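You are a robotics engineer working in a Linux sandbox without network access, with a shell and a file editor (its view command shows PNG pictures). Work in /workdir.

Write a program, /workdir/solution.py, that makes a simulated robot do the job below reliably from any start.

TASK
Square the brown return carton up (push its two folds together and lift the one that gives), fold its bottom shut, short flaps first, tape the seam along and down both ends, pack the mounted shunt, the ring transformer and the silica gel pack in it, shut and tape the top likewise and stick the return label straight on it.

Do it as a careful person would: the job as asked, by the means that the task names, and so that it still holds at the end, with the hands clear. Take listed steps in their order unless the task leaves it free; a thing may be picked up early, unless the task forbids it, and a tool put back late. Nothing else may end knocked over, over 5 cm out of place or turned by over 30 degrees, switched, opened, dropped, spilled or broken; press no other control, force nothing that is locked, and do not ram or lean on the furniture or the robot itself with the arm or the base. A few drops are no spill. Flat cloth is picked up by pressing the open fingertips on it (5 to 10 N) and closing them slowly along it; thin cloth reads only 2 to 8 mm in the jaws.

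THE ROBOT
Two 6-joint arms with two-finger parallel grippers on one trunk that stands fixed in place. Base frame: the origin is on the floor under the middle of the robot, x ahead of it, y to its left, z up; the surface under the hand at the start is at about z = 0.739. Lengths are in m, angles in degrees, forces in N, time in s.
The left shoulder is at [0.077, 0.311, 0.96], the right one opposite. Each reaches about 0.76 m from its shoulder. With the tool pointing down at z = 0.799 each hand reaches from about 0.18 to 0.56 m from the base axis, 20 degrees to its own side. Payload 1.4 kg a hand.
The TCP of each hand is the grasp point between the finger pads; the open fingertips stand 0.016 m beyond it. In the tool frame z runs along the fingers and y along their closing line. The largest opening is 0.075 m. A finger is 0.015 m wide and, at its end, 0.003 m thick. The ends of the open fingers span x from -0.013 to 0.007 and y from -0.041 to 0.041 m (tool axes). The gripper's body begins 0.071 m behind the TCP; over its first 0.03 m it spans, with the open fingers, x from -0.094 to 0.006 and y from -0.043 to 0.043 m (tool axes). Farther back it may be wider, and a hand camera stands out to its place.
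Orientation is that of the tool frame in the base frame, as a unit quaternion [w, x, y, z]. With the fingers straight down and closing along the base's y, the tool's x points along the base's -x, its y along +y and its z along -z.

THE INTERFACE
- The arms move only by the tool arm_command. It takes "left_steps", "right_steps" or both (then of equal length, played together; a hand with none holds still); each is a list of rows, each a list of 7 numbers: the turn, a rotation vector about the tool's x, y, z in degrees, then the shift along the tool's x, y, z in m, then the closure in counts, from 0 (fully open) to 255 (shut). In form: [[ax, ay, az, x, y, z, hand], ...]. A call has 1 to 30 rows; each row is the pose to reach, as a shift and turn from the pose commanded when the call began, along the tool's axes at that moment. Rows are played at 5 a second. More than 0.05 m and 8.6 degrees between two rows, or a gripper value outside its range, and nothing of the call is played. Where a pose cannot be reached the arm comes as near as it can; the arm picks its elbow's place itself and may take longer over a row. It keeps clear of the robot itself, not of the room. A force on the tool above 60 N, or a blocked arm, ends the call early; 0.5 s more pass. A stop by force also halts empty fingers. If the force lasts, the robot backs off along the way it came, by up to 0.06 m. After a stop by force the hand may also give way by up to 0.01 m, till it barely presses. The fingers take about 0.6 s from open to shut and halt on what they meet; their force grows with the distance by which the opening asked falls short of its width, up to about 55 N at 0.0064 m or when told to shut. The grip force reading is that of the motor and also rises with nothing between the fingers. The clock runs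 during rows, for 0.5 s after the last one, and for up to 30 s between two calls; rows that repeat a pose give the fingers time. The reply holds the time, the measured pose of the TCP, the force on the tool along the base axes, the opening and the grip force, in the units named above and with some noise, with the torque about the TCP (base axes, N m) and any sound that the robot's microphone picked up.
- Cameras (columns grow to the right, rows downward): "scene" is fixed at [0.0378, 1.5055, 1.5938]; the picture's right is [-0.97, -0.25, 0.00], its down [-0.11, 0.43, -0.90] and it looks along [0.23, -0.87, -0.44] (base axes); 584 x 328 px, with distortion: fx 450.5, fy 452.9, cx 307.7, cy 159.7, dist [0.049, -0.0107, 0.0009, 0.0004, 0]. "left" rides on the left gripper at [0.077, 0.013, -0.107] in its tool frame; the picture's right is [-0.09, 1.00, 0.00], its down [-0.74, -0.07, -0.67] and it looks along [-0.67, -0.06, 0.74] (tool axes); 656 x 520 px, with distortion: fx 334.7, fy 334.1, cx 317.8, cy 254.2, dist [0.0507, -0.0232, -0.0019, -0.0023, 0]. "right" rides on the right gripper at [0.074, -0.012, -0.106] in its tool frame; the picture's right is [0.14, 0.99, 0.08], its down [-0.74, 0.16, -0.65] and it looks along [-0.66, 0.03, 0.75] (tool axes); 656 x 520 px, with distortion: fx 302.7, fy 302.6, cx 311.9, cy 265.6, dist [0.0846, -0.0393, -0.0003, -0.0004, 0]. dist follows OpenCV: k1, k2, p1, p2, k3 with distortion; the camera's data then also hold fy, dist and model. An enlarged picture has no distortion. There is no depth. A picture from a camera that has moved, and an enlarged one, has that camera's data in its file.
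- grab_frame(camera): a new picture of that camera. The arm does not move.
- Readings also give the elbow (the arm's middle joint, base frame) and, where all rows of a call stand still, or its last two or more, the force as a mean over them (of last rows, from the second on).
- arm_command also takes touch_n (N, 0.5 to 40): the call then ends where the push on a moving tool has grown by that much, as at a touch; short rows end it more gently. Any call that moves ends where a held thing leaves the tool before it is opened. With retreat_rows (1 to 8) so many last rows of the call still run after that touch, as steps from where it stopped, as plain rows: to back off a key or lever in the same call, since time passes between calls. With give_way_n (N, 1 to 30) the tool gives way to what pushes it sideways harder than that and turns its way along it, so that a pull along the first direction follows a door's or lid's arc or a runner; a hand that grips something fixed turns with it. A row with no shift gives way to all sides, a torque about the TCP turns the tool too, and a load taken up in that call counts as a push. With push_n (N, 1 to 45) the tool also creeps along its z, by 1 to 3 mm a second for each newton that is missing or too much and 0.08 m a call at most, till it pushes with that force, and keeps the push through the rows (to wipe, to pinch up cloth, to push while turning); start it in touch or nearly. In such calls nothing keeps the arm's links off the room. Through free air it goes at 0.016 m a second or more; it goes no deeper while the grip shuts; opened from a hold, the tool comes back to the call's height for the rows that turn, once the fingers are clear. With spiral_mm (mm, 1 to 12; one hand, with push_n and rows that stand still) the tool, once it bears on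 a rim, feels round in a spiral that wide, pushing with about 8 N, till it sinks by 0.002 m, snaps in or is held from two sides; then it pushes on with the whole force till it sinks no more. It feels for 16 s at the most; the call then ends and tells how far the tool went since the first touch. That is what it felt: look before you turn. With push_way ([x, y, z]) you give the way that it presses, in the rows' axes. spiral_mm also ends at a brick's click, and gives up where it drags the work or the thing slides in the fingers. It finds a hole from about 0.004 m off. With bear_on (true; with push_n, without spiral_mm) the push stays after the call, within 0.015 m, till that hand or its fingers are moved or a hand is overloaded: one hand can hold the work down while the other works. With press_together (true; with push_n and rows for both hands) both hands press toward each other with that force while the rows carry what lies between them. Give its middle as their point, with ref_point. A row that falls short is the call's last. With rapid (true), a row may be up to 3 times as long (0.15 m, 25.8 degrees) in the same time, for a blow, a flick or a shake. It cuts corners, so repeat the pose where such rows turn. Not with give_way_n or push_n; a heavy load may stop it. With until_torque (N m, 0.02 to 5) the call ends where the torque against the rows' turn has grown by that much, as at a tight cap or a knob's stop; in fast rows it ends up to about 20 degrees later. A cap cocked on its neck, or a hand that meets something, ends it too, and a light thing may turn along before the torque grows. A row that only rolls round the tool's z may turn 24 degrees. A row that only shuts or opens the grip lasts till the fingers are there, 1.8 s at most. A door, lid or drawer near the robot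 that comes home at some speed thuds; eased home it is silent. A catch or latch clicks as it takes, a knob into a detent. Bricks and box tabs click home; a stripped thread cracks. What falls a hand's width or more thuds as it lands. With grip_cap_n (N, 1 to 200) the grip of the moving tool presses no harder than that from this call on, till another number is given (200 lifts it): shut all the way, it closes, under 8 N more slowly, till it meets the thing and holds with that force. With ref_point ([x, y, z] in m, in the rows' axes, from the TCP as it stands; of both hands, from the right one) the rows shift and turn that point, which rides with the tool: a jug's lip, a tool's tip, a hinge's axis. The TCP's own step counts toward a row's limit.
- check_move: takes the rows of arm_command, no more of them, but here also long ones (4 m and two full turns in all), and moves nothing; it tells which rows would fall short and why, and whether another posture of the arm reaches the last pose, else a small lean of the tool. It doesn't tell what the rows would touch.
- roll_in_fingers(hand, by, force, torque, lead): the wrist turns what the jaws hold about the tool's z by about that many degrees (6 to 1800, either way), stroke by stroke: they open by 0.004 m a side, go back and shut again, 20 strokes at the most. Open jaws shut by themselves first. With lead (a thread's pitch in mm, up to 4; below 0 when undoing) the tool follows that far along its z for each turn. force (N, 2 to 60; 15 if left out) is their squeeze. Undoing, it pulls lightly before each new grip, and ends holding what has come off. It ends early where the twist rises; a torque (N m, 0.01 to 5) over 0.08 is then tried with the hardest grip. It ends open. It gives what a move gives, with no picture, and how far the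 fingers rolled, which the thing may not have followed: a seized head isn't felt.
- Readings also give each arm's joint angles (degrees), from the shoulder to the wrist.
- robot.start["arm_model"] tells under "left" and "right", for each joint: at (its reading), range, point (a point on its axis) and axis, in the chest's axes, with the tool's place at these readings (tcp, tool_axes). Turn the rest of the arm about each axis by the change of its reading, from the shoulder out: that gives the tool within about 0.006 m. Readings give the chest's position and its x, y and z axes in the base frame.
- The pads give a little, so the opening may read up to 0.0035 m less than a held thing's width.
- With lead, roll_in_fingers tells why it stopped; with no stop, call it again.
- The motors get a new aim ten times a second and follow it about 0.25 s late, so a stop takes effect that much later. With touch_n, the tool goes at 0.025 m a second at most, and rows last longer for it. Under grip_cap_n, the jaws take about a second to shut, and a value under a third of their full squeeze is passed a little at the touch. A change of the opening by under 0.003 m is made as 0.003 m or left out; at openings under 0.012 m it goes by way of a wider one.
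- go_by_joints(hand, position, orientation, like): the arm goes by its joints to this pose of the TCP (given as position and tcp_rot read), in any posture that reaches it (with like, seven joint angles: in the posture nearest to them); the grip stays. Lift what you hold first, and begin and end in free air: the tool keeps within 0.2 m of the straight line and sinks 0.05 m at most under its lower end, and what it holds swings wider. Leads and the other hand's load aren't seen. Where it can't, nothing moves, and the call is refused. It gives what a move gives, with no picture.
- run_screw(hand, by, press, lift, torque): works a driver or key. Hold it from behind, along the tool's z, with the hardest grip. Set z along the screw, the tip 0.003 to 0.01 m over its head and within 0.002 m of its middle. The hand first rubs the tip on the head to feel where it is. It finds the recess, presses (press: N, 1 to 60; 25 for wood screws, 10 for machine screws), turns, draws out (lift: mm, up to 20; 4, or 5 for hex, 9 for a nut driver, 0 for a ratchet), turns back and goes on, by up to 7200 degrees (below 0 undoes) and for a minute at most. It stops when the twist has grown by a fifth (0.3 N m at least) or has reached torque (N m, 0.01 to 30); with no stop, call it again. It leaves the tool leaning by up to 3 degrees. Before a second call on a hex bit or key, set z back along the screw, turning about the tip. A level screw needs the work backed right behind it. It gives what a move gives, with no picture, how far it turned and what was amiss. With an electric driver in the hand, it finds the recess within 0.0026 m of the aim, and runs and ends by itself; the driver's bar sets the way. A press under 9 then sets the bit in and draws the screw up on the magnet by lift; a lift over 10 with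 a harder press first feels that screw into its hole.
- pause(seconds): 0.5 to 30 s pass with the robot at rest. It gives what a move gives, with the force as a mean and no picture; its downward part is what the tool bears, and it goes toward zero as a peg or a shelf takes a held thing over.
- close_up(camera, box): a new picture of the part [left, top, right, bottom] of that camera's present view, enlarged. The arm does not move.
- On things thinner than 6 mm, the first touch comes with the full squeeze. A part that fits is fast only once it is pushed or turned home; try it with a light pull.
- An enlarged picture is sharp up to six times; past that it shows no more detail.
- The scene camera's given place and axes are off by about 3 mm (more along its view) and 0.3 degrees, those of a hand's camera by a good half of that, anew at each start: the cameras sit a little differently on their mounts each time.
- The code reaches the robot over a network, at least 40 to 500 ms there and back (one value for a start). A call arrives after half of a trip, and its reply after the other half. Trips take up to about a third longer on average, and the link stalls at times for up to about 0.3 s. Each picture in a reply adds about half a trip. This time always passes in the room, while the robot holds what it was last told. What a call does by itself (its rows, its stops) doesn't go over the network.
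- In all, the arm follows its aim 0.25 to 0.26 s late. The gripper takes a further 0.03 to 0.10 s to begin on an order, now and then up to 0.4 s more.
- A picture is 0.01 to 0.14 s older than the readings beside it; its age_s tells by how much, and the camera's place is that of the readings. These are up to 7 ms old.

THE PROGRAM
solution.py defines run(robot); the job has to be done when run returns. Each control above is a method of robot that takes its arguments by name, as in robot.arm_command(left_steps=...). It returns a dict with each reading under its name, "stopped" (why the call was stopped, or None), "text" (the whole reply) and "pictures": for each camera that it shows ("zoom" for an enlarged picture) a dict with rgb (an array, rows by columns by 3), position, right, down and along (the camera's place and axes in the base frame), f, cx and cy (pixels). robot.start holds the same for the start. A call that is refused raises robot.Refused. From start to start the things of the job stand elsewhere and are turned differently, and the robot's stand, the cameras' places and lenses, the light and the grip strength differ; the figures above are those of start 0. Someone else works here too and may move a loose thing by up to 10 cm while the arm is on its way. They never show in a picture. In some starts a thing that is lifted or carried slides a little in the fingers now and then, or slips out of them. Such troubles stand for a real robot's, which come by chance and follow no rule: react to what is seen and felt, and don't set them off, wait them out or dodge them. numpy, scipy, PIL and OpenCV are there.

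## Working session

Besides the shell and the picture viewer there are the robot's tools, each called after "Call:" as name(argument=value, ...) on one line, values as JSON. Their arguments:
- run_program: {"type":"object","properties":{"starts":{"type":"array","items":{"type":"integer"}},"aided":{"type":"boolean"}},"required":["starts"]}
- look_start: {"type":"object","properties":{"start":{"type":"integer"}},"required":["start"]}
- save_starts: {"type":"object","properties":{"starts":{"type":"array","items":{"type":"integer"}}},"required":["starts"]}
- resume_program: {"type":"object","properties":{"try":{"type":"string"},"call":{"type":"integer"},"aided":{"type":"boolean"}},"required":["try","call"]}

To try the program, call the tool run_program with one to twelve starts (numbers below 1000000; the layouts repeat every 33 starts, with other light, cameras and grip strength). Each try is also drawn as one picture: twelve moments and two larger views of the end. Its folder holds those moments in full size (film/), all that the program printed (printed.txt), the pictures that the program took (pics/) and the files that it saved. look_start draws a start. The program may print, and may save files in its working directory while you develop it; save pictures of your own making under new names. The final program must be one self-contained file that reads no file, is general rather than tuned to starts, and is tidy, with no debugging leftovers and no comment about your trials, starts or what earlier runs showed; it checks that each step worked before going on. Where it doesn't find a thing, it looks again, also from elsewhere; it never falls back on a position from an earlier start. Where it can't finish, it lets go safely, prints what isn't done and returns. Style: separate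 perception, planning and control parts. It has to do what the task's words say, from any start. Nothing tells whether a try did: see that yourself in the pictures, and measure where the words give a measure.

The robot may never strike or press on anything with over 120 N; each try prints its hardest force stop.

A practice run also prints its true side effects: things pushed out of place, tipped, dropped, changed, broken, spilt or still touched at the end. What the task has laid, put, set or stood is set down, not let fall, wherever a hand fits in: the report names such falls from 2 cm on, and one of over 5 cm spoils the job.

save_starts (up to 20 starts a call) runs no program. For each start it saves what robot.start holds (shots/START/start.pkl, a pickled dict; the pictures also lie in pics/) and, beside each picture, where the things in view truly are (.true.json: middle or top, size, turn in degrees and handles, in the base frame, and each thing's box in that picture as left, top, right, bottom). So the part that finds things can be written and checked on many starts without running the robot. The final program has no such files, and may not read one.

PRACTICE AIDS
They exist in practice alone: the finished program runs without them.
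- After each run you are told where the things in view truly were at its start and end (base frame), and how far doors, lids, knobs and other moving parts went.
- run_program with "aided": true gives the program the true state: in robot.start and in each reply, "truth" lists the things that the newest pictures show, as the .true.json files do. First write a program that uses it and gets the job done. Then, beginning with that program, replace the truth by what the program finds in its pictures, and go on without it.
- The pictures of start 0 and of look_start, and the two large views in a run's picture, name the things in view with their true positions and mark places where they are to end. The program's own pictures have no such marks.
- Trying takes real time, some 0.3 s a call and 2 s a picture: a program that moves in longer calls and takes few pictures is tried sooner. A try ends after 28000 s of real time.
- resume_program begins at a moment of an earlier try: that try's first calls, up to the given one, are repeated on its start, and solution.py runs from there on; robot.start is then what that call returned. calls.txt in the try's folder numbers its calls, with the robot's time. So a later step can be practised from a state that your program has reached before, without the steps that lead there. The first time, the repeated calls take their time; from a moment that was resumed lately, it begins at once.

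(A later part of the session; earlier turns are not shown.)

Call:
run_program(starts=[297,303,304,305,306,307,308,309,310,311,312,313], aided=true)

```text
start 297: the program ran to its end; ended at 2117 s after 875 calls; force stops 0; side effects: none; picture: runs/088_start297/film.png
truly, at the start (base frame, m): brown return carton middle [0.42, -0.001, 0.74], turned -33.0 degrees; mounted shunt middle [0.651, 0.199, 0.755], turned 91.0 degrees; brown return carton inside top [0.393, -0.042, 0.817], turned -33.0 degrees; ring transformer middle [0.551, 0.141, 0.758], turned -12.0 degrees; silica gel pack middle [0.438, 0.328, 0.753], turned 167.0 degrees; return label middle [0.482, -0.637, 0.814], turned -76.0 degrees; brown return carton left bottom flap middle [0.341, -0.057, 0.747], turned to 0.0 degrees (shut 90.0, open 0.0); brown return carton front bottom flap middle [0.368, -0.079, 0.74], turned to 0.0 degrees (shut 90.0, open 0.0); brown return carton left wall middle [0.391, 0.019, 0.747], turned to 2.0 degrees (shut 90.0, open 0.0); brown return carton back bottom flap middle [0.493, -0.162, 0.75], turned to 0.0 degrees (shut 90.0, open 0.0); brown return carton back wall middle [0.545, -0.083, 0.75], turned to 178.0 degrees (shut 90.0, open 0.0); brown return carton left top flap middle [0.44, 0.094, 0.747], turned to 0.0 degrees (shut 90.0, open 0.0); brown return carton front top flap middle [0.471, 0.078, 0.74], turned to 0.0 degrees (shut 90.0, open 0.0); brown return carton back top flap middle [0.597, -0.005, 0.75], turned to 0.0 degrees (shut 90.0, open 0.0); red tape gun middle [0.46, -0.397, 0.768], turned -5.0 degrees
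truly, at the end (base frame, m): brown return carton middle [0.424, -0.11, 0.796], turned 151.0 degrees; return label middle [0.452, -0.069, 0.854], turned 60.0 degrees; red tape gun middle [0.46, -0.396, 0.768], turned -5.0 degrees; brown return carton front top flap middle [0.443, -0.077, 0.852], turned to 90.3 degrees (shut 90.0, open 0.0); label feeder middle [0.507, -0.631, 0.776], turned -76.0 degrees; brown return carton left top flap middle [0.522, -0.079, 0.846], turned to 92.8 degrees (shut 90.0, open 0.0); brown return carton right top flap middle [0.395, -0.005, 0.847], turned to 91.2 degrees (shut 90.0, open 0.0); brown return carton right wall middle [0.361, 0.013, 0.796], turned to 87.4 degrees (shut 90.0, open 0.0)
truly, parts that move: brown return carton left bottom flap turns from 90 (shut) to 0 (open) degrees: 0 at the start, 0 to 160.3 on the way, 89.7 at the end; brown return carton front bottom flap turns from 90 (shut) to 0 (open) degrees: 0 at the start, -2.8 to 90.4 on the way, 90 at the end; brown return carton left wall turns from 90 (shut) to 0 (open) degrees: 2 at the start, 2 to 135 on the way, 87.4 at the end; brown return carton back bottom flap turns from 90 (shut) to 0 (open) degrees: 0 at the start, -4.6 to 90.4 on the way, 90 at the end; brown return carton back wall turns from 90 (shut) to 0 (open) degrees: 178 at the start, 45 to 178 on the way, 92.6 at the end; brown return carton left top flap turns from 90 (shut) to 0 (open) degrees: 0 at the start, -11.9 to 152.9 on the way, 92.8 at the end; brown return carton front top flap turns from 90 (shut) to 0 (open) degrees: 0 at the start, -7.2 to 90.4 on the way, 90.3 at the end; brown return carton back top flap turns from 90 (shut) to 0 (open) degrees: 0 at the start, -6.4 to 90.4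 on the way, 90.3 at the end
DONE
real 2212 cpu 145

start 303: the program ran to its end; ended at 1974 s after 819 calls; force stops 0; side effects: none; picture: runs/088_start303/film.png
truly, at the start (base frame, m): brown return carton middle [0.529, 0.043, 0.746], turned -118.0 degrees; mounted shunt middle [0.541, 0.314, 0.758], turned -90.0 degrees; brown return carton inside top [0.485, 0.066, 0.823], turned -118.0 degrees; ring transformer middle [0.761, 0.179, 0.761], turned -79.0 degrees; silica gel pack middle [0.443, 0.252, 0.758], turned 95.0 degrees; return label middle [0.401, -0.562, 0.819], turned -84.0 degrees; brown return carton back bottom flap middle [0.375, -0.046, 0.755], turned to 0.0 degrees (shut 90.0, open 0.0); brown return carton right bottom flap middle [0.362, -0.079, 0.748], turned to -0.0 degrees (shut 90.0, open 0.0); brown return carton back wall middle [0.458, -0.09, 0.755], turned to 178.0 degrees (shut 90.0, open 0.0); brown return carton front bottom flap middle [0.446, 0.087, 0.746], turned to 0.0 degrees (shut 90.0, open 0.0); brown return carton left bottom flap middle [0.465, 0.116, 0.752], turned to 0.0 degrees (shut 90.0, open 0.0); brown return carton back top flap middle [0.541, -0.133, 0.755], turned to 0.0 degrees (shut 90.0, open 0.0); brown return carton left wall middle [0.545, 0.074, 0.752], turned to 2.0 degrees (shut 90.0, open 0.0); brown return carton front top flap middle [0.611, -0.001, 0.746], turned to 0.0 degrees (shut 90.0, open 0.0); red tape gun middle [0.495, -0.338, 0.773], turned -24.0 degrees; brown return carton left top flap middle [0.624, 0.032, 0.752], turned to 0.0 degrees (shut 90.0, open 0.0)
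truly, at the end (base frame, m): brown return carton middle [0.494, 0.027, 0.801], turned -28.0 degrees; return label middle [0.442, -0.07, 0.859], turned 62.0 degrees; label feeder middle [0.427, -0.56, 0.782], turned -84.0 degrees; red tape gun middle [0.494, -0.338, 0.773], turned -25.0 degrees; brown return carton back wall middle [0.421, -0.108, 0.802], turned to 89.8 degrees (shut 90.0, open 0.0); brown return carton back top flap middle [0.439, -0.074, 0.857], turned to 90.3 degrees (shut 90.0, open 0.0); brown return carton left top flap middle [0.392, -0.006, 0.853], turned to 90.0 degrees (shut 90.0, open 0.0); brown return carton right top flap middle [0.523, -0.075, 0.851], turned to 94.0 degrees (shut 90.0, open 0.0); brown return carton left wall middle [0.359, 0.012, 0.801], turned to 90.2 degrees (shut 90.0, open 0.0)
truly, parts that move: brown return carton back bottom flap turns from 90 (shut) to 0 (open) degrees: 0 at the start, -5 to 90.4 on the way, 90 at the end; brown return carton right bottom flap turns from 90 (shut) to 0 (open) degrees: -0 at the start, -0.6 to 153.8 on the way, 89.7 at the end; brown return carton back wall turns from 90 (shut) to 0 (open) degrees: 178 at the start, 45 to 178 on the way, 89.8 at the end; brown return carton front bottom flap turns from 90 (shut) to 0 (open) degrees: 0 at the start, -2.5 to 90.5 on the way, 90 at the end; brown return carton left bottom flap turns from 90 (shut) to 0 (open) degrees: 0 at the start, 0 to 162.4 on the way, 89.7 at the end; brown return carton back top flap turns from 90 (shut) to 0 (open) degrees: 0 at the start, -7.5 to 90.5 on the way, 90.3 at the end; brown return carton left wall turns from 90 (shut) to 0 (open) degrees: 2 at the start, 2 to 135 on the way, 90.2 at the end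; brown return carton front top flap turns from 90 (shut) to 0 (open) degrees: 0 at the start, -7.1 to 90.4 on the way, 90.3 at the end
DONE
real 1993 cpu 123

start 304: the program ran to its end; ended at 2094 s after 865 calls; force stops 0; side effects: none; picture: runs/088_start304/film.png
truly, at the start (base frame, m): brown return carton middle [0.359, 0.082, 0.746], turned -66.0 degrees; mounted shunt middle [0.357, 0.334, 0.761], turned 25.0 degrees; brown return carton inside top [0.313, 0.062, 0.823], turned -66.0 degrees; ring transformer middle [0.493, 0.416, 0.763], turned 19.0 degrees; silica gel pack middle [0.317, 0.413, 0.759], turned 34.0 degrees; return label middle [0.566, -0.429, 0.819], turned -83.0 degrees; brown return carton back bottom flap middle [0.334, -0.093, 0.755], turned to 0.0 degrees (shut 90.0, open 0.0); brown return carton front bottom flap middle [0.273, 0.044, 0.746], turned to 0.0 degrees (shut 90.0, open 0.0); brown return carton left bottom flap middle [0.262, 0.077, 0.753], turned to 0.0 degrees (shut 90.0, open 0.0); brown return carton back wall middle [0.42, -0.055, 0.755], turned to 178.0 degrees (shut 90.0, open 0.0); brown return carton left wall middle [0.344, 0.114, 0.753], turned to 2.0 degrees (shut 90.0, open 0.0); brown return carton left top flap middle [0.427, 0.151, 0.753], turned to 0.0 degrees (shut 90.0, open 0.0); brown return carton front top flap middle [0.444, 0.12, 0.746], turned to 0.0 degrees (shut 90.0, open 0.0); brown return carton back top flap middle [0.505, -0.017, 0.755], turned to 0.0 degrees (shut 90.0, open 0.0); red tape gun middle [0.456, -0.259, 0.773], turned 57.0 degrees; leaflet middle [0.713, 0.185, 0.877], turned -85.0 degrees
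truly, at the end (base frame, m): brown return carton middle [0.431, -0.037, 0.802], turned 153.0 degrees; brown return carton inside top [0.466, 0.031, 0.752], turned 153.0 degrees; return label middle [0.449, 0.01, 0.86], turned -119.0 degrees; red tape gun middle [0.458, -0.259, 0.773], turned 57.0 degrees; brown return carton right top flap middle [0.399, 0.068, 0.853], turned to 90.0 degrees (shut 90.0, open 0.0); brown return carton right wall middle [0.364, 0.084, 0.802], turned to 87.4 degrees (shut 90.0, open 0.0); label feeder middle [0.591, -0.426, 0.782], turned -83.0 degrees; brown return carton back top flap middle [0.478, 0.069, 0.857], turned to 90.3 degrees (shut 90.0, open 0.0); brown return carton back wall middle [0.496, 0.103, 0.802], turned to 92.6 degrees (shut 90.0, open 0.0); brown return carton right bottom flap middle [0.399, 0.068, 0.75], turned to 89.7 degrees (shut 90.0, open 0.0); brown return carton front top flap middle [0.449, -0.003, 0.857], turned to 90.3 degrees (shut 90.0, open 0.0)
truly, parts that move: brown return carton back bottom flap turns from 90 (shut) to 0 (open) degrees: 0 at the start, -5 to 90.4 on the way, 90 at the end; brown return carton front bottom flap turns from 90 (shut) to 0 (open) degrees: 0 at the start, -2.8 to 90.4 on the way, 90 at the end; brown return carton left bottom flap turns from 90 (shut) to 0 (open) degrees: 0 at the start, 0 to 159.6 on the way, 89.7 at the end; brown return carton back wall turns from 90 (shut) to 0 (open) degrees: 178 at the start, 45 to 178 on the way, 92.6 at the end; brown return carton left wall turns from 90 (shut) to 0 (open) degrees: 2 at the start, 2 to 135 on the way, 87.4 at the end; brown return carton left top flap turns from 90 (shut) to 0 (open) degrees: 0 at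 the start, -3.4 to 154.5 on the way, 92.9 at the end; brown return carton front top flap turns from 90 (shut) to 0 (open) degrees: 0 at the start, -6.6 to 90.4 on the way, 90.3 at the end; brown return carton back top flap turns from 90 (shut) to 0 (open) degrees: 0 at the start, -6.9 to 90.3 on the way, 90.3 at the end
Trouble while trying to tape the bottom: a move was stopped: stopped in row 8 (right hand): the held thing left the tool; the commanded pose is now the measured one.
DONE
real 2175 cpu 132

start 305: the program ran to its end; ended at 1892 s after 873 calls; force stops 0; side effects: none; picture: runs/088_start305/film.png
truly, at the start (base frame, m): brown return carton middle [0.34, 0.222, 0.748], turned -85.0 degrees; mounted shunt middle [0.295, 0.398, 0.762], turned 98.0 degrees; brown return carton inside top [0.29, 0.218, 0.825], turned -85.0 degrees; ring transformer middle [0.519, 0.259, 0.766], turned 90.0 degrees; silica gel pack middle [0.524, 0.377, 0.76], turned -118.0 degrees; return label middle [0.532, -0.313, 0.822], turned -53.0 degrees; brown return carton back bottom flap middle [0.258, 0.065, 0.757], turned to 0.0 degrees (shut 90.0, open 0.0); brown return carton left wall middle [0.337, 0.257, 0.755], turned to 2.0 degrees (shut 90.0, open 0.0); brown return carton left bottom flap middle [0.247, 0.25, 0.755], turned to 0.0 degrees (shut 90.0, open 0.0); brown return carton back wall middle [0.352, 0.073, 0.757], turned to 178.0 degrees (shut 90.0, open 0.0); brown return carton front bottom flap middle [0.246, 0.215, 0.748], turned to 0.0 degrees (shut 90.0, open 0.0); brown return carton left top flap middle [0.427, 0.264, 0.755], turned to 0.0 degrees (shut 90.0, open 0.0); brown return carton front top flap middle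 [0.433, 0.23, 0.748], turned to 0.0 degrees (shut 90.0, open 0.0); brown return carton back top flap middle [0.445, 0.08, 0.757], turned to 0.0 degrees (shut 90.0, open 0.0); red tape gun middle [0.575, -0.104, 0.775], turned 26.0 degrees
truly, at the end (base frame, m): brown return carton middle [0.423, 0.044, 0.804], turned 149.0 degrees; brown return carton inside top [0.462, 0.11, 0.754], turned 149.0 degrees; return label middle [0.447, 0.09, 0.861], turned 58.0 degrees; brown return carton right top flap middle [0.397, 0.151, 0.852], turned to 95.5 degrees (shut 90.0, open 0.0); brown return carton right wall middle [0.363, 0.169, 0.804], turned to 87.4 degrees (shut 90.0, open 0.0); brown return carton back top flap middle [0.476, 0.147, 0.859], turned to 90.4 degrees (shut 90.0, open 0.0); brown return carton back wall middle [0.496, 0.179, 0.804], turned to 92.6 degrees (shut 90.0, open 0.0); brown return carton front top flap middle [0.442, 0.077, 0.859], turned to 90.3 degrees (shut 90.0, open 0.0); label feeder middle [0.553, -0.298, 0.784], turned -53.0 degrees; brown return carton back bottom flap middle [0.476, 0.147, 0.748], turned to 90.0 degrees (shut 90.0, open 0.0); brown return carton left top flap middle [0.522, 0.073, 0.854], turned to 92.0 degrees (shut 90.0, open 0.0); brown return carton front bottom flap middle [0.442, 0.077, 0.748], turned to 90.0 degrees (shut 90.0, open 0.0)
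truly, parts that move: brown return carton back bottom flap turns from 90 (shut) to 0 (open) degrees: 0 at the start, -4.8 to 90.3 on the way, 90 at the end; brown return carton left wall turns from 90 (shut) to 0 (open) degrees: 2 at the start, 2 to 135 on the way, 87.4 at the end; brown return carton left bottom flap turns from 90 (shut) to 0 (open) degrees: 0 at the start, 0 to 151.3 on the way, 89.7 at the end; brown return carton back wall turns from 90 (shut) to 0 (open) degrees: 178 at the start, 45 to 178 on the way, 92.6 at the end; brown return carton front bottom flap turns from 90 (shut) to 0 (open) degrees: 0 at the start, -2.8 to 90.3 on the way, 90 at the end; brown return carton left top flap turns from 90 (shut) to 0 (open) degrees: 0 at the start, -3.8 to 151.8 on the way, 92 at the end; brown return carton front top flap turns from 90 (shut) to 0 (open) degrees: 0 at the start, -7.7 to 90.4 on the way, 90.3 at the end; brown return carton back top flap turns from 90 (shut) to 0 (open) degrees: 0 at the start, -6.6 to 90.5 on the way, 90.4 at the end
DONE
real 1991 cpu 132

start 306: the program ran to its end; ended at 2215 s after 969 calls; force stops 0; side effects: none; picture: runs/088_start306/film.png
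truly, at the start (base frame, m): brown return carton middle [0.489, 0.125, 0.747], turned -80.0 degrees; mounted shunt middle [0.491, 0.417, 0.76], turned -88.0 degrees; brown return carton inside top [0.441, 0.117, 0.824], turned -80.0 degrees; ring transformer middle [0.707, 0.185, 0.764], turned -98.0 degrees; silica gel pack middle [0.705, 0.329, 0.761], turned 49.0 degrees; return label middle [0.583, -0.429, 0.821], turned -127.0 degrees; brown return carton left bottom flap middle [0.395, 0.145, 0.754], turned to 0.0 degrees (shut 90.0, open 0.0); brown return carton back bottom flap middle [0.423, -0.038, 0.757], turned to 0.0 degrees (shut 90.0, open 0.0); brown return carton right bottom flap middle [0.433, -0.072, 0.75], turned to -0.0 degrees (shut 90.0, open 0.0); brown return carton front bottom flap middle [0.397, 0.109, 0.747], turned to 0.0 degrees (shut 90.0, open 0.0); brown return carton left wall middle [0.483, 0.16, 0.754], turned to 2.0 degrees (shut 90.0, open 0.0); brown return carton back wall middle [0.515, -0.022, 0.757], turned to 178.0 degrees (shut 90.0, open 0.0); brown return carton left top flap middle [0.572, 0.175, 0.754], turned to 0.0 degrees (shut 90.0, open 0.0); brown return carton front top flap middle [0.582, 0.142, 0.747], turned to 0.0 degrees (shut 90.0, open 0.0); brown return carton back top flap middle [0.608, -0.006, 0.757], turned to 0.0 degrees (shut 90.0, open 0.0); red tape gun middle [0.594, -0.266, 0.775], turned -14.0 degrees
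truly, at the end (base frame, m): brown return carton middle [0.424, -0.106, 0.803], turned 152.0 degrees; return label middle [0.44, -0.061, 0.861], turned -119.0 degrees; brown return carton front top flap middle [0.442, -0.072, 0.859], turned to 90.3 degrees (shut 90.0, open 0.0); label feeder middle [0.603, -0.445, 0.783], turned -127.0 degrees; brown return carton left top flap middle [0.522, -0.072, 0.853], turned to 93.3 degrees (shut 90.0, open 0.0); brown return carton right top flap middle [0.393, 0.0, 0.851], turned to 95.8 degrees (shut 90.0, open 0.0); brown return carton right wall middle [0.359, 0.016, 0.803], turned to 87.4 degrees (shut 90.0, open 0.0); red tape gun middle [0.593, -0.267, 0.775], turned -15.0 degrees
truly, parts that move: brown return carton left bottom flap turns from 90 (shut) to 0 (open) degrees: 0 at the start, 0 to 161 on the way, 89.7 at the end; brown return carton back bottom flap turns from 90 (shut) to 0 (open) degrees: 0 at the start, -7.1 to 90.4 on the way, 90 at the end; brown return carton right bottom flap turns from 90 (shut) to 0 (open) degrees: -0 at the start, -0.5 to 155.3 on the way, 89.7 at the end; brown return carton front bottom flap turns from 90 (shut) to 0 (open) degrees: 0 at the start, -2.9 to 90.5 on the way, 90 at the end; brown return carton left wall turns from 90 (shut) to 0 (open) degrees: 2 at the start, 2 to 135 on the way, 87.4 at the end; brown return carton back wall turns from 90 (shut) to 0 (open) degrees: 178 at the start, 45 to 178 on the way, 92.6 at the end; brown return carton left top flap turns from 90 (shut) to 0 (open) degrees: 0 at the start, -7.8 to 153.7 on the way, 93.3 at the end; brown return carton front top flap turns from 90 (shut) to 0 (open) degrees: 0 at the start, -7.1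 to 90.4 on the way, 90.3 at the end
Trouble while trying to pack the silica gel pack: a move was stopped: stopped in row 8 (left hand): the held thing left the tool; the commanded pose is now the measured one.
Trouble while trying to tape the top: the tape does not cover the seam.
DONE
real 2371 cpu 141

start 307: the program ran to its end; ended at 1955 s after 899 calls; force stops 0; side effects: none; picture: runs/088_start307/film.png
truly, at the start (base frame, m): brown return carton middle [0.438, 0.078, 0.741], turned -86.0 degrees; mounted shunt middle [0.48, 0.294, 0.755], turned 171.0 degrees; brown return carton inside top [0.389, 0.075, 0.818], turned -86.0 degrees; ring transformer middle [0.608, 0.338, 0.758], turned -124.0 degrees; silica gel pack middle [0.622, 0.187, 0.753], turned -145.0 degrees; return label middle [0.577, -0.429, 0.814], turned -86.0 degrees; brown return carton back bottom flap middle [0.354, -0.078, 0.75], turned to 0.0 degrees (shut 90.0, open 0.0); brown return carton right bottom flap middle [0.361, -0.113, 0.743], turned to -0.0 degrees (shut 90.0, open 0.0); brown return carton front bottom flap middle [0.344, 0.072, 0.741], turned to 0.0 degrees (shut 90.0, open 0.0); brown return carton back wall middle [0.448, -0.072, 0.75], turned to 178.0 degrees (shut 90.0, open 0.0); brown return carton right wall middle [0.45, -0.107, 0.743], turned to 2.0 degrees (shut 90.0, open 0.0); brown return carton left bottom flap middle [0.346, 0.107, 0.747], turned to 0.0 degrees (shut 90.0, open 0.0); brown return carton left wall middle [0.436, 0.113, 0.747], turned to 2.0 degrees (shut 90.0, open 0.0); brown return carton back top flap middle [0.542, -0.065, 0.75], turned to 0.0 degrees (shut 90.0, open 0.0); red tape gun middle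 [0.46, -0.297, 0.768], turned 27.0 degrees; brown return carton front top flap middle [0.532, 0.084, 0.741], turned to 0.0 degrees (shut 90.0, open 0.0)
truly, at the end (base frame, m): brown return carton middle [0.424, -0.108, 0.796], turned 153.0 degrees; return label middle [0.441, -0.058, 0.854], turned -117.0 degrees; red tape gun middle [0.458, -0.3, 0.768], turned 27.0 degrees; brown return carton front top flap middle [0.441, -0.074, 0.852], turned to 90.3 degrees (shut 90.0, open 0.0); label feeder middle [0.603, -0.427, 0.777], turned -86.0 degrees; brown return carton right top flap middle [0.39, -0.004, 0.845], turned to 94.3 degrees (shut 90.0, open 0.0); brown return carton left top flap middle [0.52, -0.073, 0.847], turned to 91.8 degrees (shut 90.0, open 0.0); brown return carton right wall middle [0.355, 0.012, 0.796], turned to 87.4 degrees (shut 90.0, open 0.0); brown return carton front bottom flap middle [0.441, -0.074, 0.741], turned to 90.0 degrees (shut 90.0, open 0.0)
truly, parts that move: brown return carton back bottom flap turns from 90 (shut) to 0 (open) degrees: 0 at the start, -10.8 to 90.5 on the way, 90 at the end; brown return carton right bottom flap turns from 90 (shut) to 0 (open) degrees: -0 at the start, -0.3 to 159.4 on the way, 89.7 at the end; brown return carton front bottom flap turns from 90 (shut) to 0 (open) degrees: 0 at the start, -3.9 to 90.4 on the way, 90 at the end; brown return carton back wall turns from 90 (shut) to 0 (open) degrees: 178 at the start, 45 to 178 on the way, 92.6 at the end; brown return carton right wall turns from 90 (shut) to 0 (open) degrees: 2 at the start, 2 to 135 on the way, 87.4 at the end; brown return carton left bottom flap turns from 90 (shut) to 0 (open) degrees: 0 at the start, 0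 to 154.1 on the way, 89.7 at the end; brown return carton left wall turns from 90 (shut) to 0 (open) degrees: 2 at the start, 2 to 135 on the way, 87.4 at the end; brown return carton back top flap turns from 90 (shut) to 0 (open) degrees: 0 at the start, -7.5 to 90.4 on the way, 90.4 at the end
DONE
real 2062 cpu 134

start 308: the program ran to its end; ended at 2145 s after 847 calls; force stops 0; side effects: none; picture: runs/088_start308/film.png
truly, at the start (base frame, m): mounted shunt middle [0.533, 0.412, 0.755], turned -20.0 degrees; brown return carton inside top [0.483, 0.147, 0.819], turned -158.0 degrees; ring transformer middle [0.372, 0.331, 0.759], turned -128.0 degrees; silica gel pack middle [0.638, 0.33, 0.755], turned -95.0 degrees; return label middle [0.421, -0.411, 0.816], turned -123.0 degrees; brown return carton right wall middle [0.331, 0.03, 0.745], turned to 2.0 degrees (shut 90.0, open 0.0); brown return carton right top flap middle [0.365, -0.053, 0.745], turned to -0.0 degrees (shut 90.0, open 0.0); brown return carton back wall middle [0.364, 0.044, 0.752], turned to 178.0 degrees (shut 90.0, open 0.0); brown return carton back top flap middle [0.399, -0.043, 0.752], turned to 0.0 degrees (shut 90.0, open 0.0); brown return carton right bottom flap middle [0.297, 0.113, 0.745], turned to -0.0 degrees (shut 90.0, open 0.0); brown return carton back bottom flap middle [0.328, 0.13, 0.752], turned to 0.0 degrees (shut 90.0, open 0.0); red tape gun middle [0.42, -0.24, 0.77], turned -21.0 degrees; brown return carton front bottom flap middle [0.466, 0.188, 0.743], turned to 0.0 degrees (shut 90.0, open 0.0); brown return carton front top flap middle [0.538, 0.014, 0.743], turned to 0.0 degrees (shut 90.0, open 0.0); brown return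 carton left bottom flap middle [0.5, 0.197, 0.749], turned to 0.0 degrees (shut 90.0, open 0.0); brown return carton left wall middle [0.535, 0.114, 0.749], turned to 2.0 degrees (shut 90.0, open 0.0)
truly, at the end (base frame, m): brown return carton middle [0.417, -0.109, 0.798], turned 152.0 degrees; mounted shunt middle [0.462, 0.016, 0.762], turned 150.0 degrees; return label middle [0.435, -0.061, 0.856], turned -119.0 degrees; label feeder middle [0.443, -0.425, 0.778], turned -123.0 degrees; red tape gun middle [0.419, -0.225, 0.77], turned -38.0 degrees; brown return carton front top flap middle [0.435, -0.075, 0.854], turned to 90.4 degrees (shut 90.0, open 0.0); brown return carton right top flap middle [0.385, -0.004, 0.849], turned to 91.3 degrees (shut 90.0, open 0.0); brown return carton left top flap middle [0.515, -0.075, 0.844], turned to 99.5 degrees (shut 90.0, open 0.0); brown return carton right wall middle [0.35, 0.013, 0.798], turned to 87.4 degrees (shut 90.0, open 0.0); brown return carton front bottom flap middle [0.435, -0.075, 0.743], turned to 90.0 degrees (shut 90.0, open 0.0)
truly, parts that move: brown return carton right wall turns from 90 (shut) to 0 (open) degrees: 2 at the start, 2 to 135 on the way, 87.4 at the end; brown return carton right top flap turns from 90 (shut) to 0 (open) degrees: -0 at the start, -0 to 152.9 on the way, 91.3 at the end; brown return carton back wall turns from 90 (shut) to 0 (open) degrees: 178 at the start, 45 to 178 on the way, 92.6 at the end; brown return carton back top flap turns from 90 (shut) to 0 (open) degrees: 0 at the start, -6.5 to 90.4 on the way, 90.3 at the end; brown return carton right bottom flap turns from 90 (shut) to 0 (open) degrees: -0 at the start, -0.6 to 160 on the way, 89.7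 at the end; brown return carton back bottom flap turns from 90 (shut) to 0 (open) degrees: 0 at the start, -4.9 to 90.5 on the way, 90 at the end; brown return carton front bottom flap turns from 90 (shut) to 0 (open) degrees: 0 at the start, -2.9 to 90.5 on the way, 90 at the end; brown return carton front top flap turns from 90 (shut) to 0 (open) degrees: 0 at the start, -7.6 to 90.6 on the way, 90.4 at the end
Trouble while trying to pack the mounted shunt: a move was stopped: stopped in row 11 (left hand): the held thing left the tool; the commanded pose is now the measured one.
DONE
real 2166 cpu 130

start 309: the program ran to its end; ended at 2139 s after 894 calls; force stops 0; side effects: none; picture: runs/088_start309/film.png
truly, at the start (base frame, m): brown return carton middle [0.393, 0.116, 0.734], turned -61.0 degrees; mounted shunt middle [0.478, 0.354, 0.748], turned -162.0 degrees; brown return carton inside top [0.35, 0.092, 0.811], turned -61.0 degrees; ring transformer middle [0.358, 0.329, 0.75], turned 162.0 degrees; silica gel pack middle [0.628, 0.289, 0.745], turned -5.0 degrees; return label middle [0.641, -0.436, 0.808], turned -119.0 degrees; brown return carton back bottom flap middle [0.384, -0.061, 0.743], turned to 0.0 degrees (shut 90.0, open 0.0); brown return carton left top flap middle [0.455, 0.19, 0.741], turned to 0.0 degrees (shut 90.0, open 0.0); brown return carton back wall middle [0.466, -0.015, 0.743], turned to 178.0 degrees (shut 90.0, open 0.0); brown return carton left wall middle [0.376, 0.146, 0.741], turned to 2.0 degrees (shut 90.0, open 0.0); brown return carton front bottom flap middle [0.311, 0.07, 0.734], turned to 0.0 degrees (shut 90.0, open 0.0); brown return carton front top flap middle [0.475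, 0.161, 0.734], turned to 0.0 degrees (shut 90.0, open 0.0); brown return carton left bottom flap middle [0.298, 0.103, 0.741], turned to 0.0 degrees (shut 90.0, open 0.0); red tape gun middle [0.519, -0.244, 0.761], turned 76.0 degrees; brown return carton back top flap middle [0.548, 0.03, 0.743], turned to 0.0 degrees (shut 90.0, open 0.0)
truly, at the end (base frame, m): brown return carton middle [0.42, -0.02, 0.79], turned 150.0 degrees; return label middle [0.439, 0.025, 0.848], turned -120.0 degrees; brown return carton right top flap middle [0.392, 0.086, 0.838], turned to 95.1 degrees (shut 90.0, open 0.0); brown return carton right wall middle [0.358, 0.104, 0.79], turned to 87.4 degrees (shut 90.0, open 0.0); red tape gun middle [0.521, -0.245, 0.761], turned 76.0 degrees; brown return carton back top flap middle [0.472, 0.083, 0.845], turned to 90.4 degrees (shut 90.0, open 0.0); brown return carton back wall middle [0.491, 0.117, 0.79], turned to 92.6 degrees (shut 90.0, open 0.0); brown return carton front top flap middle [0.439, 0.013, 0.845], turned to 90.3 degrees (shut 90.0, open 0.0)
truly, parts that move: brown return carton back bottom flap turns from 90 (shut) to 0 (open) degrees: 0 at the start, -4.5 to 90.6 on the way, 90 at the end; brown return carton left top flap turns from 90 (shut) to 0 (open) degrees: 0 at the start, -6.2 to 157.4 on the way, 94.2 at the end; brown return carton back wall turns from 90 (shut) to 0 (open) degrees: 178 at the start, 45 to 178 on the way, 92.6 at the end; brown return carton left wall turns from 90 (shut) to 0 (open) degrees: 2 at the start, 2 to 135 on the way, 87.4 at the end; brown return carton front bottom flap turns from 90 (shut) to 0 (open) degrees: 0 at the start, -3.2 to 90.6 on the way, 90 at the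 end; brown return carton front top flap turns from 90 (shut) to 0 (open) degrees: 0 at the start, -7 to 90.4 on the way, 90.3 at the end; brown return carton left bottom flap turns from 90 (shut) to 0 (open) degrees: 0 at the start, 0 to 169 on the way, 89.7 at the end; brown return carton back top flap turns from 90 (shut) to 0 (open) degrees: 0 at the start, -6.8 to 90.4 on the way, 90.4 at the end
DONE
real 2246 cpu 144

start 310: the program ran to its end; ended at 2043 s after 949 calls; force stops 0; side effects: none; picture: runs/088_start310/film.png
truly, at the start (base frame, m): brown return carton middle [0.464, 0.077, 0.734], turned -119.0 degrees; mounted shunt middle [0.445, 0.375, 0.748], turned -144.0 degrees; brown return carton inside top [0.421, 0.101, 0.811], turned -119.0 degrees; ring transformer middle [0.559, 0.281, 0.749], turned 73.0 degrees; silica gel pack middle [0.588, 0.392, 0.747], turned -168.0 degrees; return label middle [0.572, -0.459, 0.807], turned -91.0 degrees; brown return carton right bottom flap middle [0.295, -0.04, 0.736], turned to -0.0 degrees (shut 90.0, open 0.0); brown return carton back bottom flap middle [0.309, -0.007, 0.743], turned to 0.0 degrees (shut 90.0, open 0.0); brown return carton back wall middle [0.39, -0.054, 0.743], turned to 178.0 degrees (shut 90.0, open 0.0); brown return carton back top flap middle [0.472, -0.1, 0.743], turned to 0.0 degrees (shut 90.0, open 0.0); brown return carton front bottom flap middle [0.382, 0.123, 0.734], turned to 0.0 degrees (shut 90.0, open 0.0); brown return carton left bottom flap middle [0.403, 0.152, 0.74], turned to 0.0 degrees (shut 90.0, open 0.0); brown return carton left wall middle [0.481, 0.108, 0.74], turned to 2.0 degrees (shut 90.0, open 0.0); red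 tape gun middle [0.485, -0.264, 0.761], turned 24.0 degrees; brown return carton front top flap middle [0.546, 0.031, 0.734], turned to 0.0 degrees (shut 90.0, open 0.0); brown return carton left top flap middle [0.559, 0.064, 0.74], turned to 0.0 degrees (shut 90.0, open 0.0)
truly, at the end (base frame, m): brown return carton middle [0.515, 0.079, 0.789], turned -30.0 degrees; return label middle [0.492, 0.029, 0.847], turned 59.0 degrees; red tape gun middle [0.485, -0.266, 0.761], turned 23.0 degrees; brown return carton left top flap middle [0.414, 0.049, 0.837], turned to 96.6 degrees (shut 90.0, open 0.0); brown return carton left wall middle [0.381, 0.067, 0.79], turned to 88.6 degrees (shut 90.0, open 0.0); label feeder middle [0.598, -0.46, 0.77], turned -91.0 degrees; brown return carton back wall middle [0.441, -0.056, 0.79], turned to 91.4 degrees (shut 90.0, open 0.0); brown return carton front top flap middle [0.496, 0.046, 0.845], turned to 90.5 degrees (shut 90.0, open 0.0); brown return carton back top flap middle [0.46, -0.023, 0.845], turned to 90.5 degrees (shut 90.0, open 0.0)
truly, parts that move: brown return carton right bottom flap turns from 90 (shut) to 0 (open) degrees: -0 at the start, -0.7 to 151.5 on the way, 89.7 at the end; brown return carton back bottom flap turns from 90 (shut) to 0 (open) degrees: 0 at the start, -5.1 to 90.4 on the way, 90 at the end; brown return carton back wall turns from 90 (shut) to 0 (open) degrees: 178 at the start, 45 to 178 on the way, 91.4 at the end; brown return carton back top flap turns from 90 (shut) to 0 (open) degrees: 0 at the start, -7.1 to 90.7 on the way, 90.5 at the end; brown return carton front bottom flap turns from 90 (shut) to 0 (open) degrees: 0 at the start, -2.6 to 90.6 on the way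, 90 at the end; brown return carton left bottom flap turns from 90 (shut) to 0 (open) degrees: 0 at the start, 0 to 161.9 on the way, 89.7 at the end; brown return carton left wall turns from 90 (shut) to 0 (open) degrees: 2 at the start, 2 to 135 on the way, 88.6 at the end; brown return carton front top flap turns from 90 (shut) to 0 (open) degrees: 0 at the start, -5.6 to 90.6 on the way, 90.5 at the end
Trouble while trying to tape the bottom: no tape comes off the roll.
Trouble while trying to pack the ring transformer: a move was stopped: stopped in row 7 (left hand): the held thing left the tool; the commanded pose is now the measured one.
DONE
real 2159 cpu 147

start 311: the program ran to its end; ended at 2055 s after 859 calls; force stops 0; side effects: none; picture: runs/088_start311/film.png
truly, at the start (base frame, m): brown return carton middle [0.339, 0.0, 0.739], turned -9.0 degrees; mounted shunt middle [0.402, 0.23, 0.752], turned -136.0 degrees; brown return carton inside top [0.331, -0.049, 0.815], turned -9.0 degrees; ring transformer middle [0.533, 0.296, 0.756], turned -58.0 degrees; silica gel pack middle [0.252, 0.361, 0.751], turned -125.0 degrees; return label middle [0.658, -0.394, 0.812], turned -105.0 degrees; brown return carton left bottom flap middle [0.29, -0.083, 0.745], turned to 0.0 degrees (shut 90.0, open 0.0); brown return carton front bottom flap middle [0.325, -0.092, 0.739], turned to 0.0 degrees (shut 90.0, open 0.0); brown return carton left top flap middle [0.318, 0.095, 0.745], turned to 0.0 degrees (shut 90.0, open 0.0); brown return carton front top flap middle [0.353, 0.093, 0.739], turned to 0.0 degrees (shut 90.0, open 0.0); brown return carton left wall middle [0.304, 0.006, 0.745], turned to 2.0 degrees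 (shut 90.0, open 0.0); brown return carton back bottom flap middle [0.473, -0.115, 0.748], turned to 0.0 degrees (shut 90.0, open 0.0); brown return carton back top flap middle [0.501, 0.071, 0.748], turned to 0.0 degrees (shut 90.0, open 0.0); brown return carton back wall middle [0.487, -0.022, 0.748], turned to 178.0 degrees (shut 90.0, open 0.0); brown return carton right top flap middle [0.535, 0.062, 0.741], turned to -0.0 degrees (shut 90.0, open 0.0); red tape gun middle [0.417, -0.332, 0.766], turned 105.0 degrees
truly, at the end (base frame, m): brown return carton middle [0.424, -0.108, 0.794], turned 153.0 degrees; return label middle [0.441, -0.059, 0.852], turned -119.0 degrees; red tape gun middle [0.42, -0.333, 0.766], turned 106.0 degrees; brown return carton front top flap middle [0.442, -0.074, 0.85], turned to 90.3 degrees (shut 90.0, open 0.0); brown return carton right top flap middle [0.391, -0.003, 0.845], turned to 91.0 degrees (shut 90.0, open 0.0); brown return carton left top flap middle [0.521, -0.073, 0.844], turned to 92.7 degrees (shut 90.0, open 0.0); brown return carton right wall middle [0.356, 0.013, 0.794], turned to 87.5 degrees (shut 90.0, open 0.0)
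truly, parts that move: brown return carton left bottom flap turns from 90 (shut) to 0 (open) degrees: 0 at the start, 0 to 150.5 on the way, 89.7 at the end; brown return carton front bottom flap turns from 90 (shut) to 0 (open) degrees: 0 at the start, -2.8 to 90.3 on the way, 90 at the end; brown return carton left top flap turns from 90 (shut) to 0 (open) degrees: 0 at the start, -2.1 to 152.9 on the way, 92.7 at the end; brown return carton front top flap turns from 90 (shut) to 0 (open) degrees: 0 at the start, -6.9 to 90.4 on the way, 90.3 at the end; brown return carton left wall turns from 90 (shut) to 0 (open) degrees: 2 at the start, 2 to 135 on the way, 87.5 at the end; brown return carton back bottom flap turns from 90 (shut) to 0 (open) degrees: 0 at the start, -3.7 to 90.4 on the way, 90 at the end; brown return carton back top flap turns from 90 (shut) to 0 (open) degrees: 0 at the start, -6.8 to 90.4 on the way, 90.3 at the end; brown return carton back wall turns from 90 (shut) to 0 (open) degrees: 178 at the start, 45 to 178 on the way, 92.5 at the end
DONE
real 2198 cpu 131

start 312: the program ran to its end; ended at 1968 s after 871 calls; force stops 0; side effects: none; picture: runs/088_start312/film.png
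truly, at the start (base frame, m): brown return carton middle [0.378, 0.081, 0.734], turned -114.0 degrees; mounted shunt middle [0.488, 0.464, 0.748], turned -1.0 degrees; brown return carton inside top [0.332, 0.102, 0.811], turned -114.0 degrees; ring transformer middle [0.41, 0.304, 0.751], turned 142.0 degrees; silica gel pack middle [0.543, 0.233, 0.747], turned -172.0 degrees; return label middle [0.467, -0.485, 0.808], turned -99.0 degrees; brown return carton back bottom flap middle [0.23, -0.017, 0.743], turned to 0.0 degrees (shut 90.0, open 0.0); brown return carton back wall middle [0.316, -0.055, 0.743], turned to 178.0 degrees (shut 90.0, open 0.0); brown return carton right bottom flap middle [0.22, -0.05, 0.737], turned to -0.0 degrees (shut 90.0, open 0.0); brown return carton back top flap middle [0.401, -0.094, 0.743], turned to 0.0 degrees (shut 90.0, open 0.0); brown return carton front bottom flap middle [0.292, 0.12, 0.734], turned to 0.0 degrees (shut 90.0, open 0.0); brown return carton left bottom flap middle [0.31, 0.15, 0.741], turned to 0.0 degrees (shut 90.0, open 0.0); brown return carton left wall middle [0.392, 0.113, 0.741], turned to 2.0 degrees (shut 90.0, open 0.0); brown return carton front top flap middle [0.463, 0.043, 0.734], turned to 0.0 degrees (shut 90.0, open 0.0); brown return carton left top flap middle [0.474, 0.076, 0.741], turned to 0.0 degrees (shut 90.0, open 0.0); red tape gun middle [0.388, -0.321, 0.761], turned -1.0 degrees
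truly, at the end (base frame, m): brown return carton middle [0.471, 0.031, 0.79], turned -28.0 degrees; return label middle [0.423, -0.063, 0.848], turned -120.0 degrees; red tape gun middle [0.388, -0.322, 0.761], turned -2.0 degrees; label feeder middle [0.494, -0.489, 0.77], turned -100.0 degrees; brown return carton back wall middle [0.404, -0.108, 0.79], turned to 92.5 degrees (shut 90.0, open 0.0); brown return carton back top flap middle [0.422, -0.074, 0.845], turned to 90.3 degrees (shut 90.0, open 0.0); brown return carton right top flap middle [0.502, -0.074, 0.84], turned to 92.5 degrees (shut 90.0, open 0.0); brown return carton left top flap middle [0.373, -0.002, 0.84], turned to 91.8 degrees (shut 90.0, open 0.0); brown return carton left wall middle [0.339, 0.014, 0.79], turned to 87.5 degrees (shut 90.0, open 0.0)
truly, parts that move: brown return carton back bottom flap turns from 90 (shut) to 0 (open) degrees: 0 at the start, -6.1 to 90.3 on the way, 90 at the end; brown return carton back wall turns from 90 (shut) to 0 (open) degrees: 178 at the start, 45 to 178 on the way, 92.5 at the end; brown return carton right bottom flap turns from 90 (shut) to 0 (open) degrees: -0 at the start, -0.9 to 153.7 on the way, 89.7 at the end; brown return carton back top flap turns from 90 (shut) to 0 (open) degrees: 0 at the start, -7.6 to 90.4 on the way, 90.3 at the end; brown return carton front bottom flap turns from 90 (shut) to 0 (open) degrees: 0 at the start, -2.8 to 90.3 on the way, 90 at the end; brown return carton left bottom flap turns from 90 (shut) to 0 (open) degrees: 0 at the start, 0 to 152.5 on the way, 89.7 at the end; brown return carton left wall turns from 90 (shut) to 0 (open) degrees: 2 at the start, 2 to 135 on the way, 87.5 at the end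; brown return carton front top flap turns from 90 (shut) to 0 (open) degrees: 0 at the start, -6 to 90.4 on the way, 90.3 at the end
DONE
real 2081 cpu 130

start 313: the program ran to its end; ended at 2025 s after 840 calls; force stops 0; side effects: none; picture: runs/088_start313/film.png
truly, at the start (base frame, m): brown return carton middle [0.468, 0.018, 0.74], turned -86.0 degrees; mounted shunt middle [0.517, 0.413, 0.753], turned 4.0 degrees; brown return carton inside top [0.419, 0.014, 0.817], turned -86.0 degrees; ring transformer middle [0.391, 0.266, 0.755], turned 68.0 degrees; silica gel pack middle [0.556, 0.188, 0.752], turned 111.0 degrees; return label middle [0.429, -0.516, 0.814], turned -130.0 degrees; brown return carton back bottom flap middle [0.384, -0.138, 0.749], turned to 0.0 degrees (shut 90.0, open 0.0); brown return carton left bottom flap middle [0.376, 0.047, 0.747], turned to 0.0 degrees (shut 90.0, open 0.0); brown return carton front bottom flap middle [0.375, 0.012, 0.74], turned to 0.0 degrees (shut 90.0, open 0.0); brown return carton back wall middle [0.478, -0.132, 0.749], turned to 178.0 degrees (shut 90.0, open 0.0); brown return carton left wall middle [0.466, 0.053, 0.747], turned to 2.0 degrees (shut 90.0, open 0.0); red tape gun middle [0.396, -0.31, 0.768], turned -29.0 degrees; brown return carton left top flap middle [0.556, 0.059, 0.747], turned to 0.0 degrees (shut 90.0, open 0.0); brown return carton back top flap middle [0.572, -0.126, 0.749], turned to 0.0 degrees (shut 90.0, open 0.0); brown return carton front top flap middle [0.562, 0.024, 0.74], turned to 0.0 degrees (shut 90.0, open 0.0)
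truly, at the end (base frame, m): brown return carton middle [0.49, 0.029, 0.796], turned -29.0 degrees; return label middle [0.444, -0.064, 0.853], turned -119.0 degrees; red tape gun middle [0.394, -0.292, 0.768], turned -47.0 degrees; label feeder middle [0.449, -0.533, 0.776], turned -131.0 degrees; brown return carton back wall middle [0.422, -0.109, 0.796], turned to 92.6 degrees (shut 90.0, open 0.0); brown return carton back top flap middle [0.441, -0.076, 0.851], turned to 90.4 degrees (shut 90.0, open 0.0); brown return carton right top flap middle [0.521, -0.077, 0.842], turned to 97.9 degrees (shut 90.0, open 0.0); brown return carton left top flap middle [0.392, -0.004, 0.844], turned to 96.1 degrees (shut 90.0, open 0.0); brown return carton left wall middle [0.358, 0.013, 0.796], turned to 87.4 degrees (shut 90.0, open 0.0)
truly, parts that move: brown return carton back bottom flap turns from 90 (shut) to 0 (open) degrees: 0 at the start, -9.9 to 90.5 on the way, 90 at the end; brown return carton left bottom flap turns from 90 (shut) to 0 (open) degrees: 0 at the start, 0 to 158.4 on the way, 89.7 at the end; brown return carton front bottom flap turns from 90 (shut) to 0 (open) degrees: 0 at the start, -2.7 to 90.4 on the way, 90 at the end; brown return carton back wall turns from 90 (shut) to 0 (open) degrees: 178 at the start, 45 to 178 on the way, 92.6 at the end; brown return carton left wall turns from 90 (shut) to 0 (open) degrees: 2 at the start, 2 to 135 on the way, 87.4 at the end; brown return carton left top flap turns from 90 (shut) to 0 (open) degrees: 0 at the start, -4.5 to 161.7 on the way, 96.1 at the end; brown return carton back top flap turns from 90 (shut) to 0 (open) degrees: 0 at the start, -7.3 to 90.5 on the way, 90.4 at the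 end; brown return carton front top flap turns from 90 (shut) to 0 (open) degrees: 0 at the start, -6.4 to 90.5 on the way, 90.4 at the end
DONE
real 2068 cpu 128
```

```bash
cd /workdir; cat dev/lg.py | head -20; python3 dev/lg.py 304:4:90
```

```text
# lg.py start step [maxlines]: condensed log of one step
import sys,glob,re
def show(n,k,mx=40):
    L=open(sorted(glob.glob('/workdir/runs/*_start%s'%n))[-1]+'/log.txt').read().split('\n'); on=False; out=[]
    for l in L:
        if '=====' in l: on=int(l.split()[3])==k; continue
        if not on or not l: continue
        w=l.split(None,2); t=re.sub(r'\s+',' ',w[2]).replace('[ ','[')
        if t.startswith('push'):
            m=re.match(r'push (\w)\w+ (\S+) r (\S+) F (\S+) \[(\S+) (\S+)',t); s='%s/r%s/F%.0f/d%d,%d'%(m[2],m[3],float(m[4]),float(m[5]),float(m[6]))
            if ' push' in out[-1]: out[-1]+=' '+s
            else: out.append(w[0]+' push'+m[1]+' '+s)
        elif t.startswith('FIT') and not ('-f' in sys.argv): pass
        elif t.startswith(('SNAP','>bend')) and not ('-s' in sys.argv): pass
        else: out.append(w[0]+' '+t[:130])
    print('--',n,k); print('\n'.join(out[:mx]))
for a in sys.argv[1:]:
    if a[0]!='-': p=a.split(':'); show(p[0],*map(int,p[1:]))
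-- 304 4
312 >pick tape gun
315 GLANCE tape gun [315] [0.303 -0.319] -79 m 0.78 v 0.61 s 1.00 ERR [-0. -1.] 0.4
317 GRIP right 0.0219
318 STOP stopped in row 8 (right hand): the held thing left the tool; the commanded pose is now the measured one
318 FAIL go a move was stopped: stopped in row 8 (right hand): the held thing left the tool; the commanded pose is now the measured on
318 FAIL pick a move was stopped: stopped in row 8 (right hand): the held thing left the tool; the commanded pose is now the measured 
318 TROUBLE Trouble while trying to tape the bottom: a move was stopped: stopped in row 8 (right hand): the held thing left the tool; 
318 >let_go
328 CARTON [0.477 -0.047 0.874] yaw -30 up 0 op 88 fl [54 91 55 92 0 0 0 0]
330 FIND tape gun [330] [0.298 -0.32 ] -78 m 0.93 v 0.85 s 1.00 ERR [-1. -5.] -0.3
330 >pick tape gun
333 GLANCE tape gun [333] [0.298 -0.317] -78 m 0.76 v 0.68 s 1.00 ERR [-1. -1.] 0.2
336 GRIP right 0.0219
338 >hold_shut
338 PLAN hold the flaps down [26. 41. inf] []
348 SLIDE -1 [1. -0. 2.]
351 roll (-0.143, -0.046, 0) [-141. -2. -43.] [-0.5 -0.2 -1.3]
352 NOTE heard rip
352 roll (-0.125, -0.046, 0) [-121. -1. -48.] [4.7 0.1 -0.6]
353 roll (-0.125, -0.046, 0) [-122. -0. -48.] [4.5 0.9 -1. ]
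354 NOTE heard rip
356 roll (-0.125, -0.014, 0) [-120. -1. -12.] [5.9 -0.9 -0.3]
357 SLIDE 0 [1. 4. 4.]
358 roll (-0.126, -0.014, 0) [-128. 1. -12.] [0.7 -0.1 -0.3]
359 roll (-0.132, 0.018, 0) [-129. 1. 18.] [0. -0.1 0. ]
360 roll (-0.1, 0.016, 0) [-101. -1. 14.] [-0.1 -0.3 -0.2]
361 NOTE heard rip
361 roll (-0.1, 0.011, 0) [-101. -1. 12.] [-0.1 0.3 -5.2]
362 NOTE heard rip, rip
362 roll (-0.04, 0.011, 0) [-51. -2. 11.] [0.5 0.4 -5.9]
362 PAIR plan_steady [22. 38. 6.] [28. 38. inf]
366 NOTE heard rip, rip, rip, rip, rip
367 roll (0.06, 0.011, 20) [57. 1. 12.] [0.1 -0.6 -6.5]
368 NOTE heard rip
368 roll (0.096, 0.011, 20) [94. 2. 11.] [-0.2 -1.3 -6.7]
369 SLIDE -1 [-1. -0. 3.]
369 >steady
376 SLIDE -1 [-1. -1. 3.]
377 roll (0.096, 0.012, 20) [94. 0. 15.] [-1.3 -4.1 -4.4]
378 roll (0.11, 0.022, 48) [113. -2. 23.] [-1.6 -1.6 -1.3]
379 roll (0.136, 0.018, 48) [139. -1. 18.] [0.2 0.2 0.7]
380 roll (0.132, -0.016, 48) [134. -1. -14.] [-1.3 -1.4 -0.6]
381 NOTE heard rip
381 roll (0.125, -0.016, 48) [119. 3. -11.] [-5.7 -1.6 -1.5]
382 NOTE heard rip
383 roll (0.125, -0.046, 48) [119. 1. -45.] [-4.8 0. -0.4]
385 NOTE heard snap
385 roll (0.125, -0.046, 41) [118. 0. -44.] [-6.5 -1.7 -1.9]
386 roll (0.125, -0.046, 36) [126. 0. -51.] [-0.2 -0.3 -0.2]
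387 roll (0.15, -0.05, 40) [154. -5. -50.] [-0.1 0.4 0.6]
388 HELD cut tape gun [1. -4. 3.]
390 PARK tape gun [0.311 -0.338] 55
390 >put tape gun
392 >set_down tape gun
400 CARTON [0.472 -0.049 0.874] yaw -30 up 0 op 88 fl [90 90 90 90 0 0 0 0]
400 TAPED 1.0
400 TAPED None
402 TAPED 1.0
402 TAPED None
405 TAPED 1.0
```

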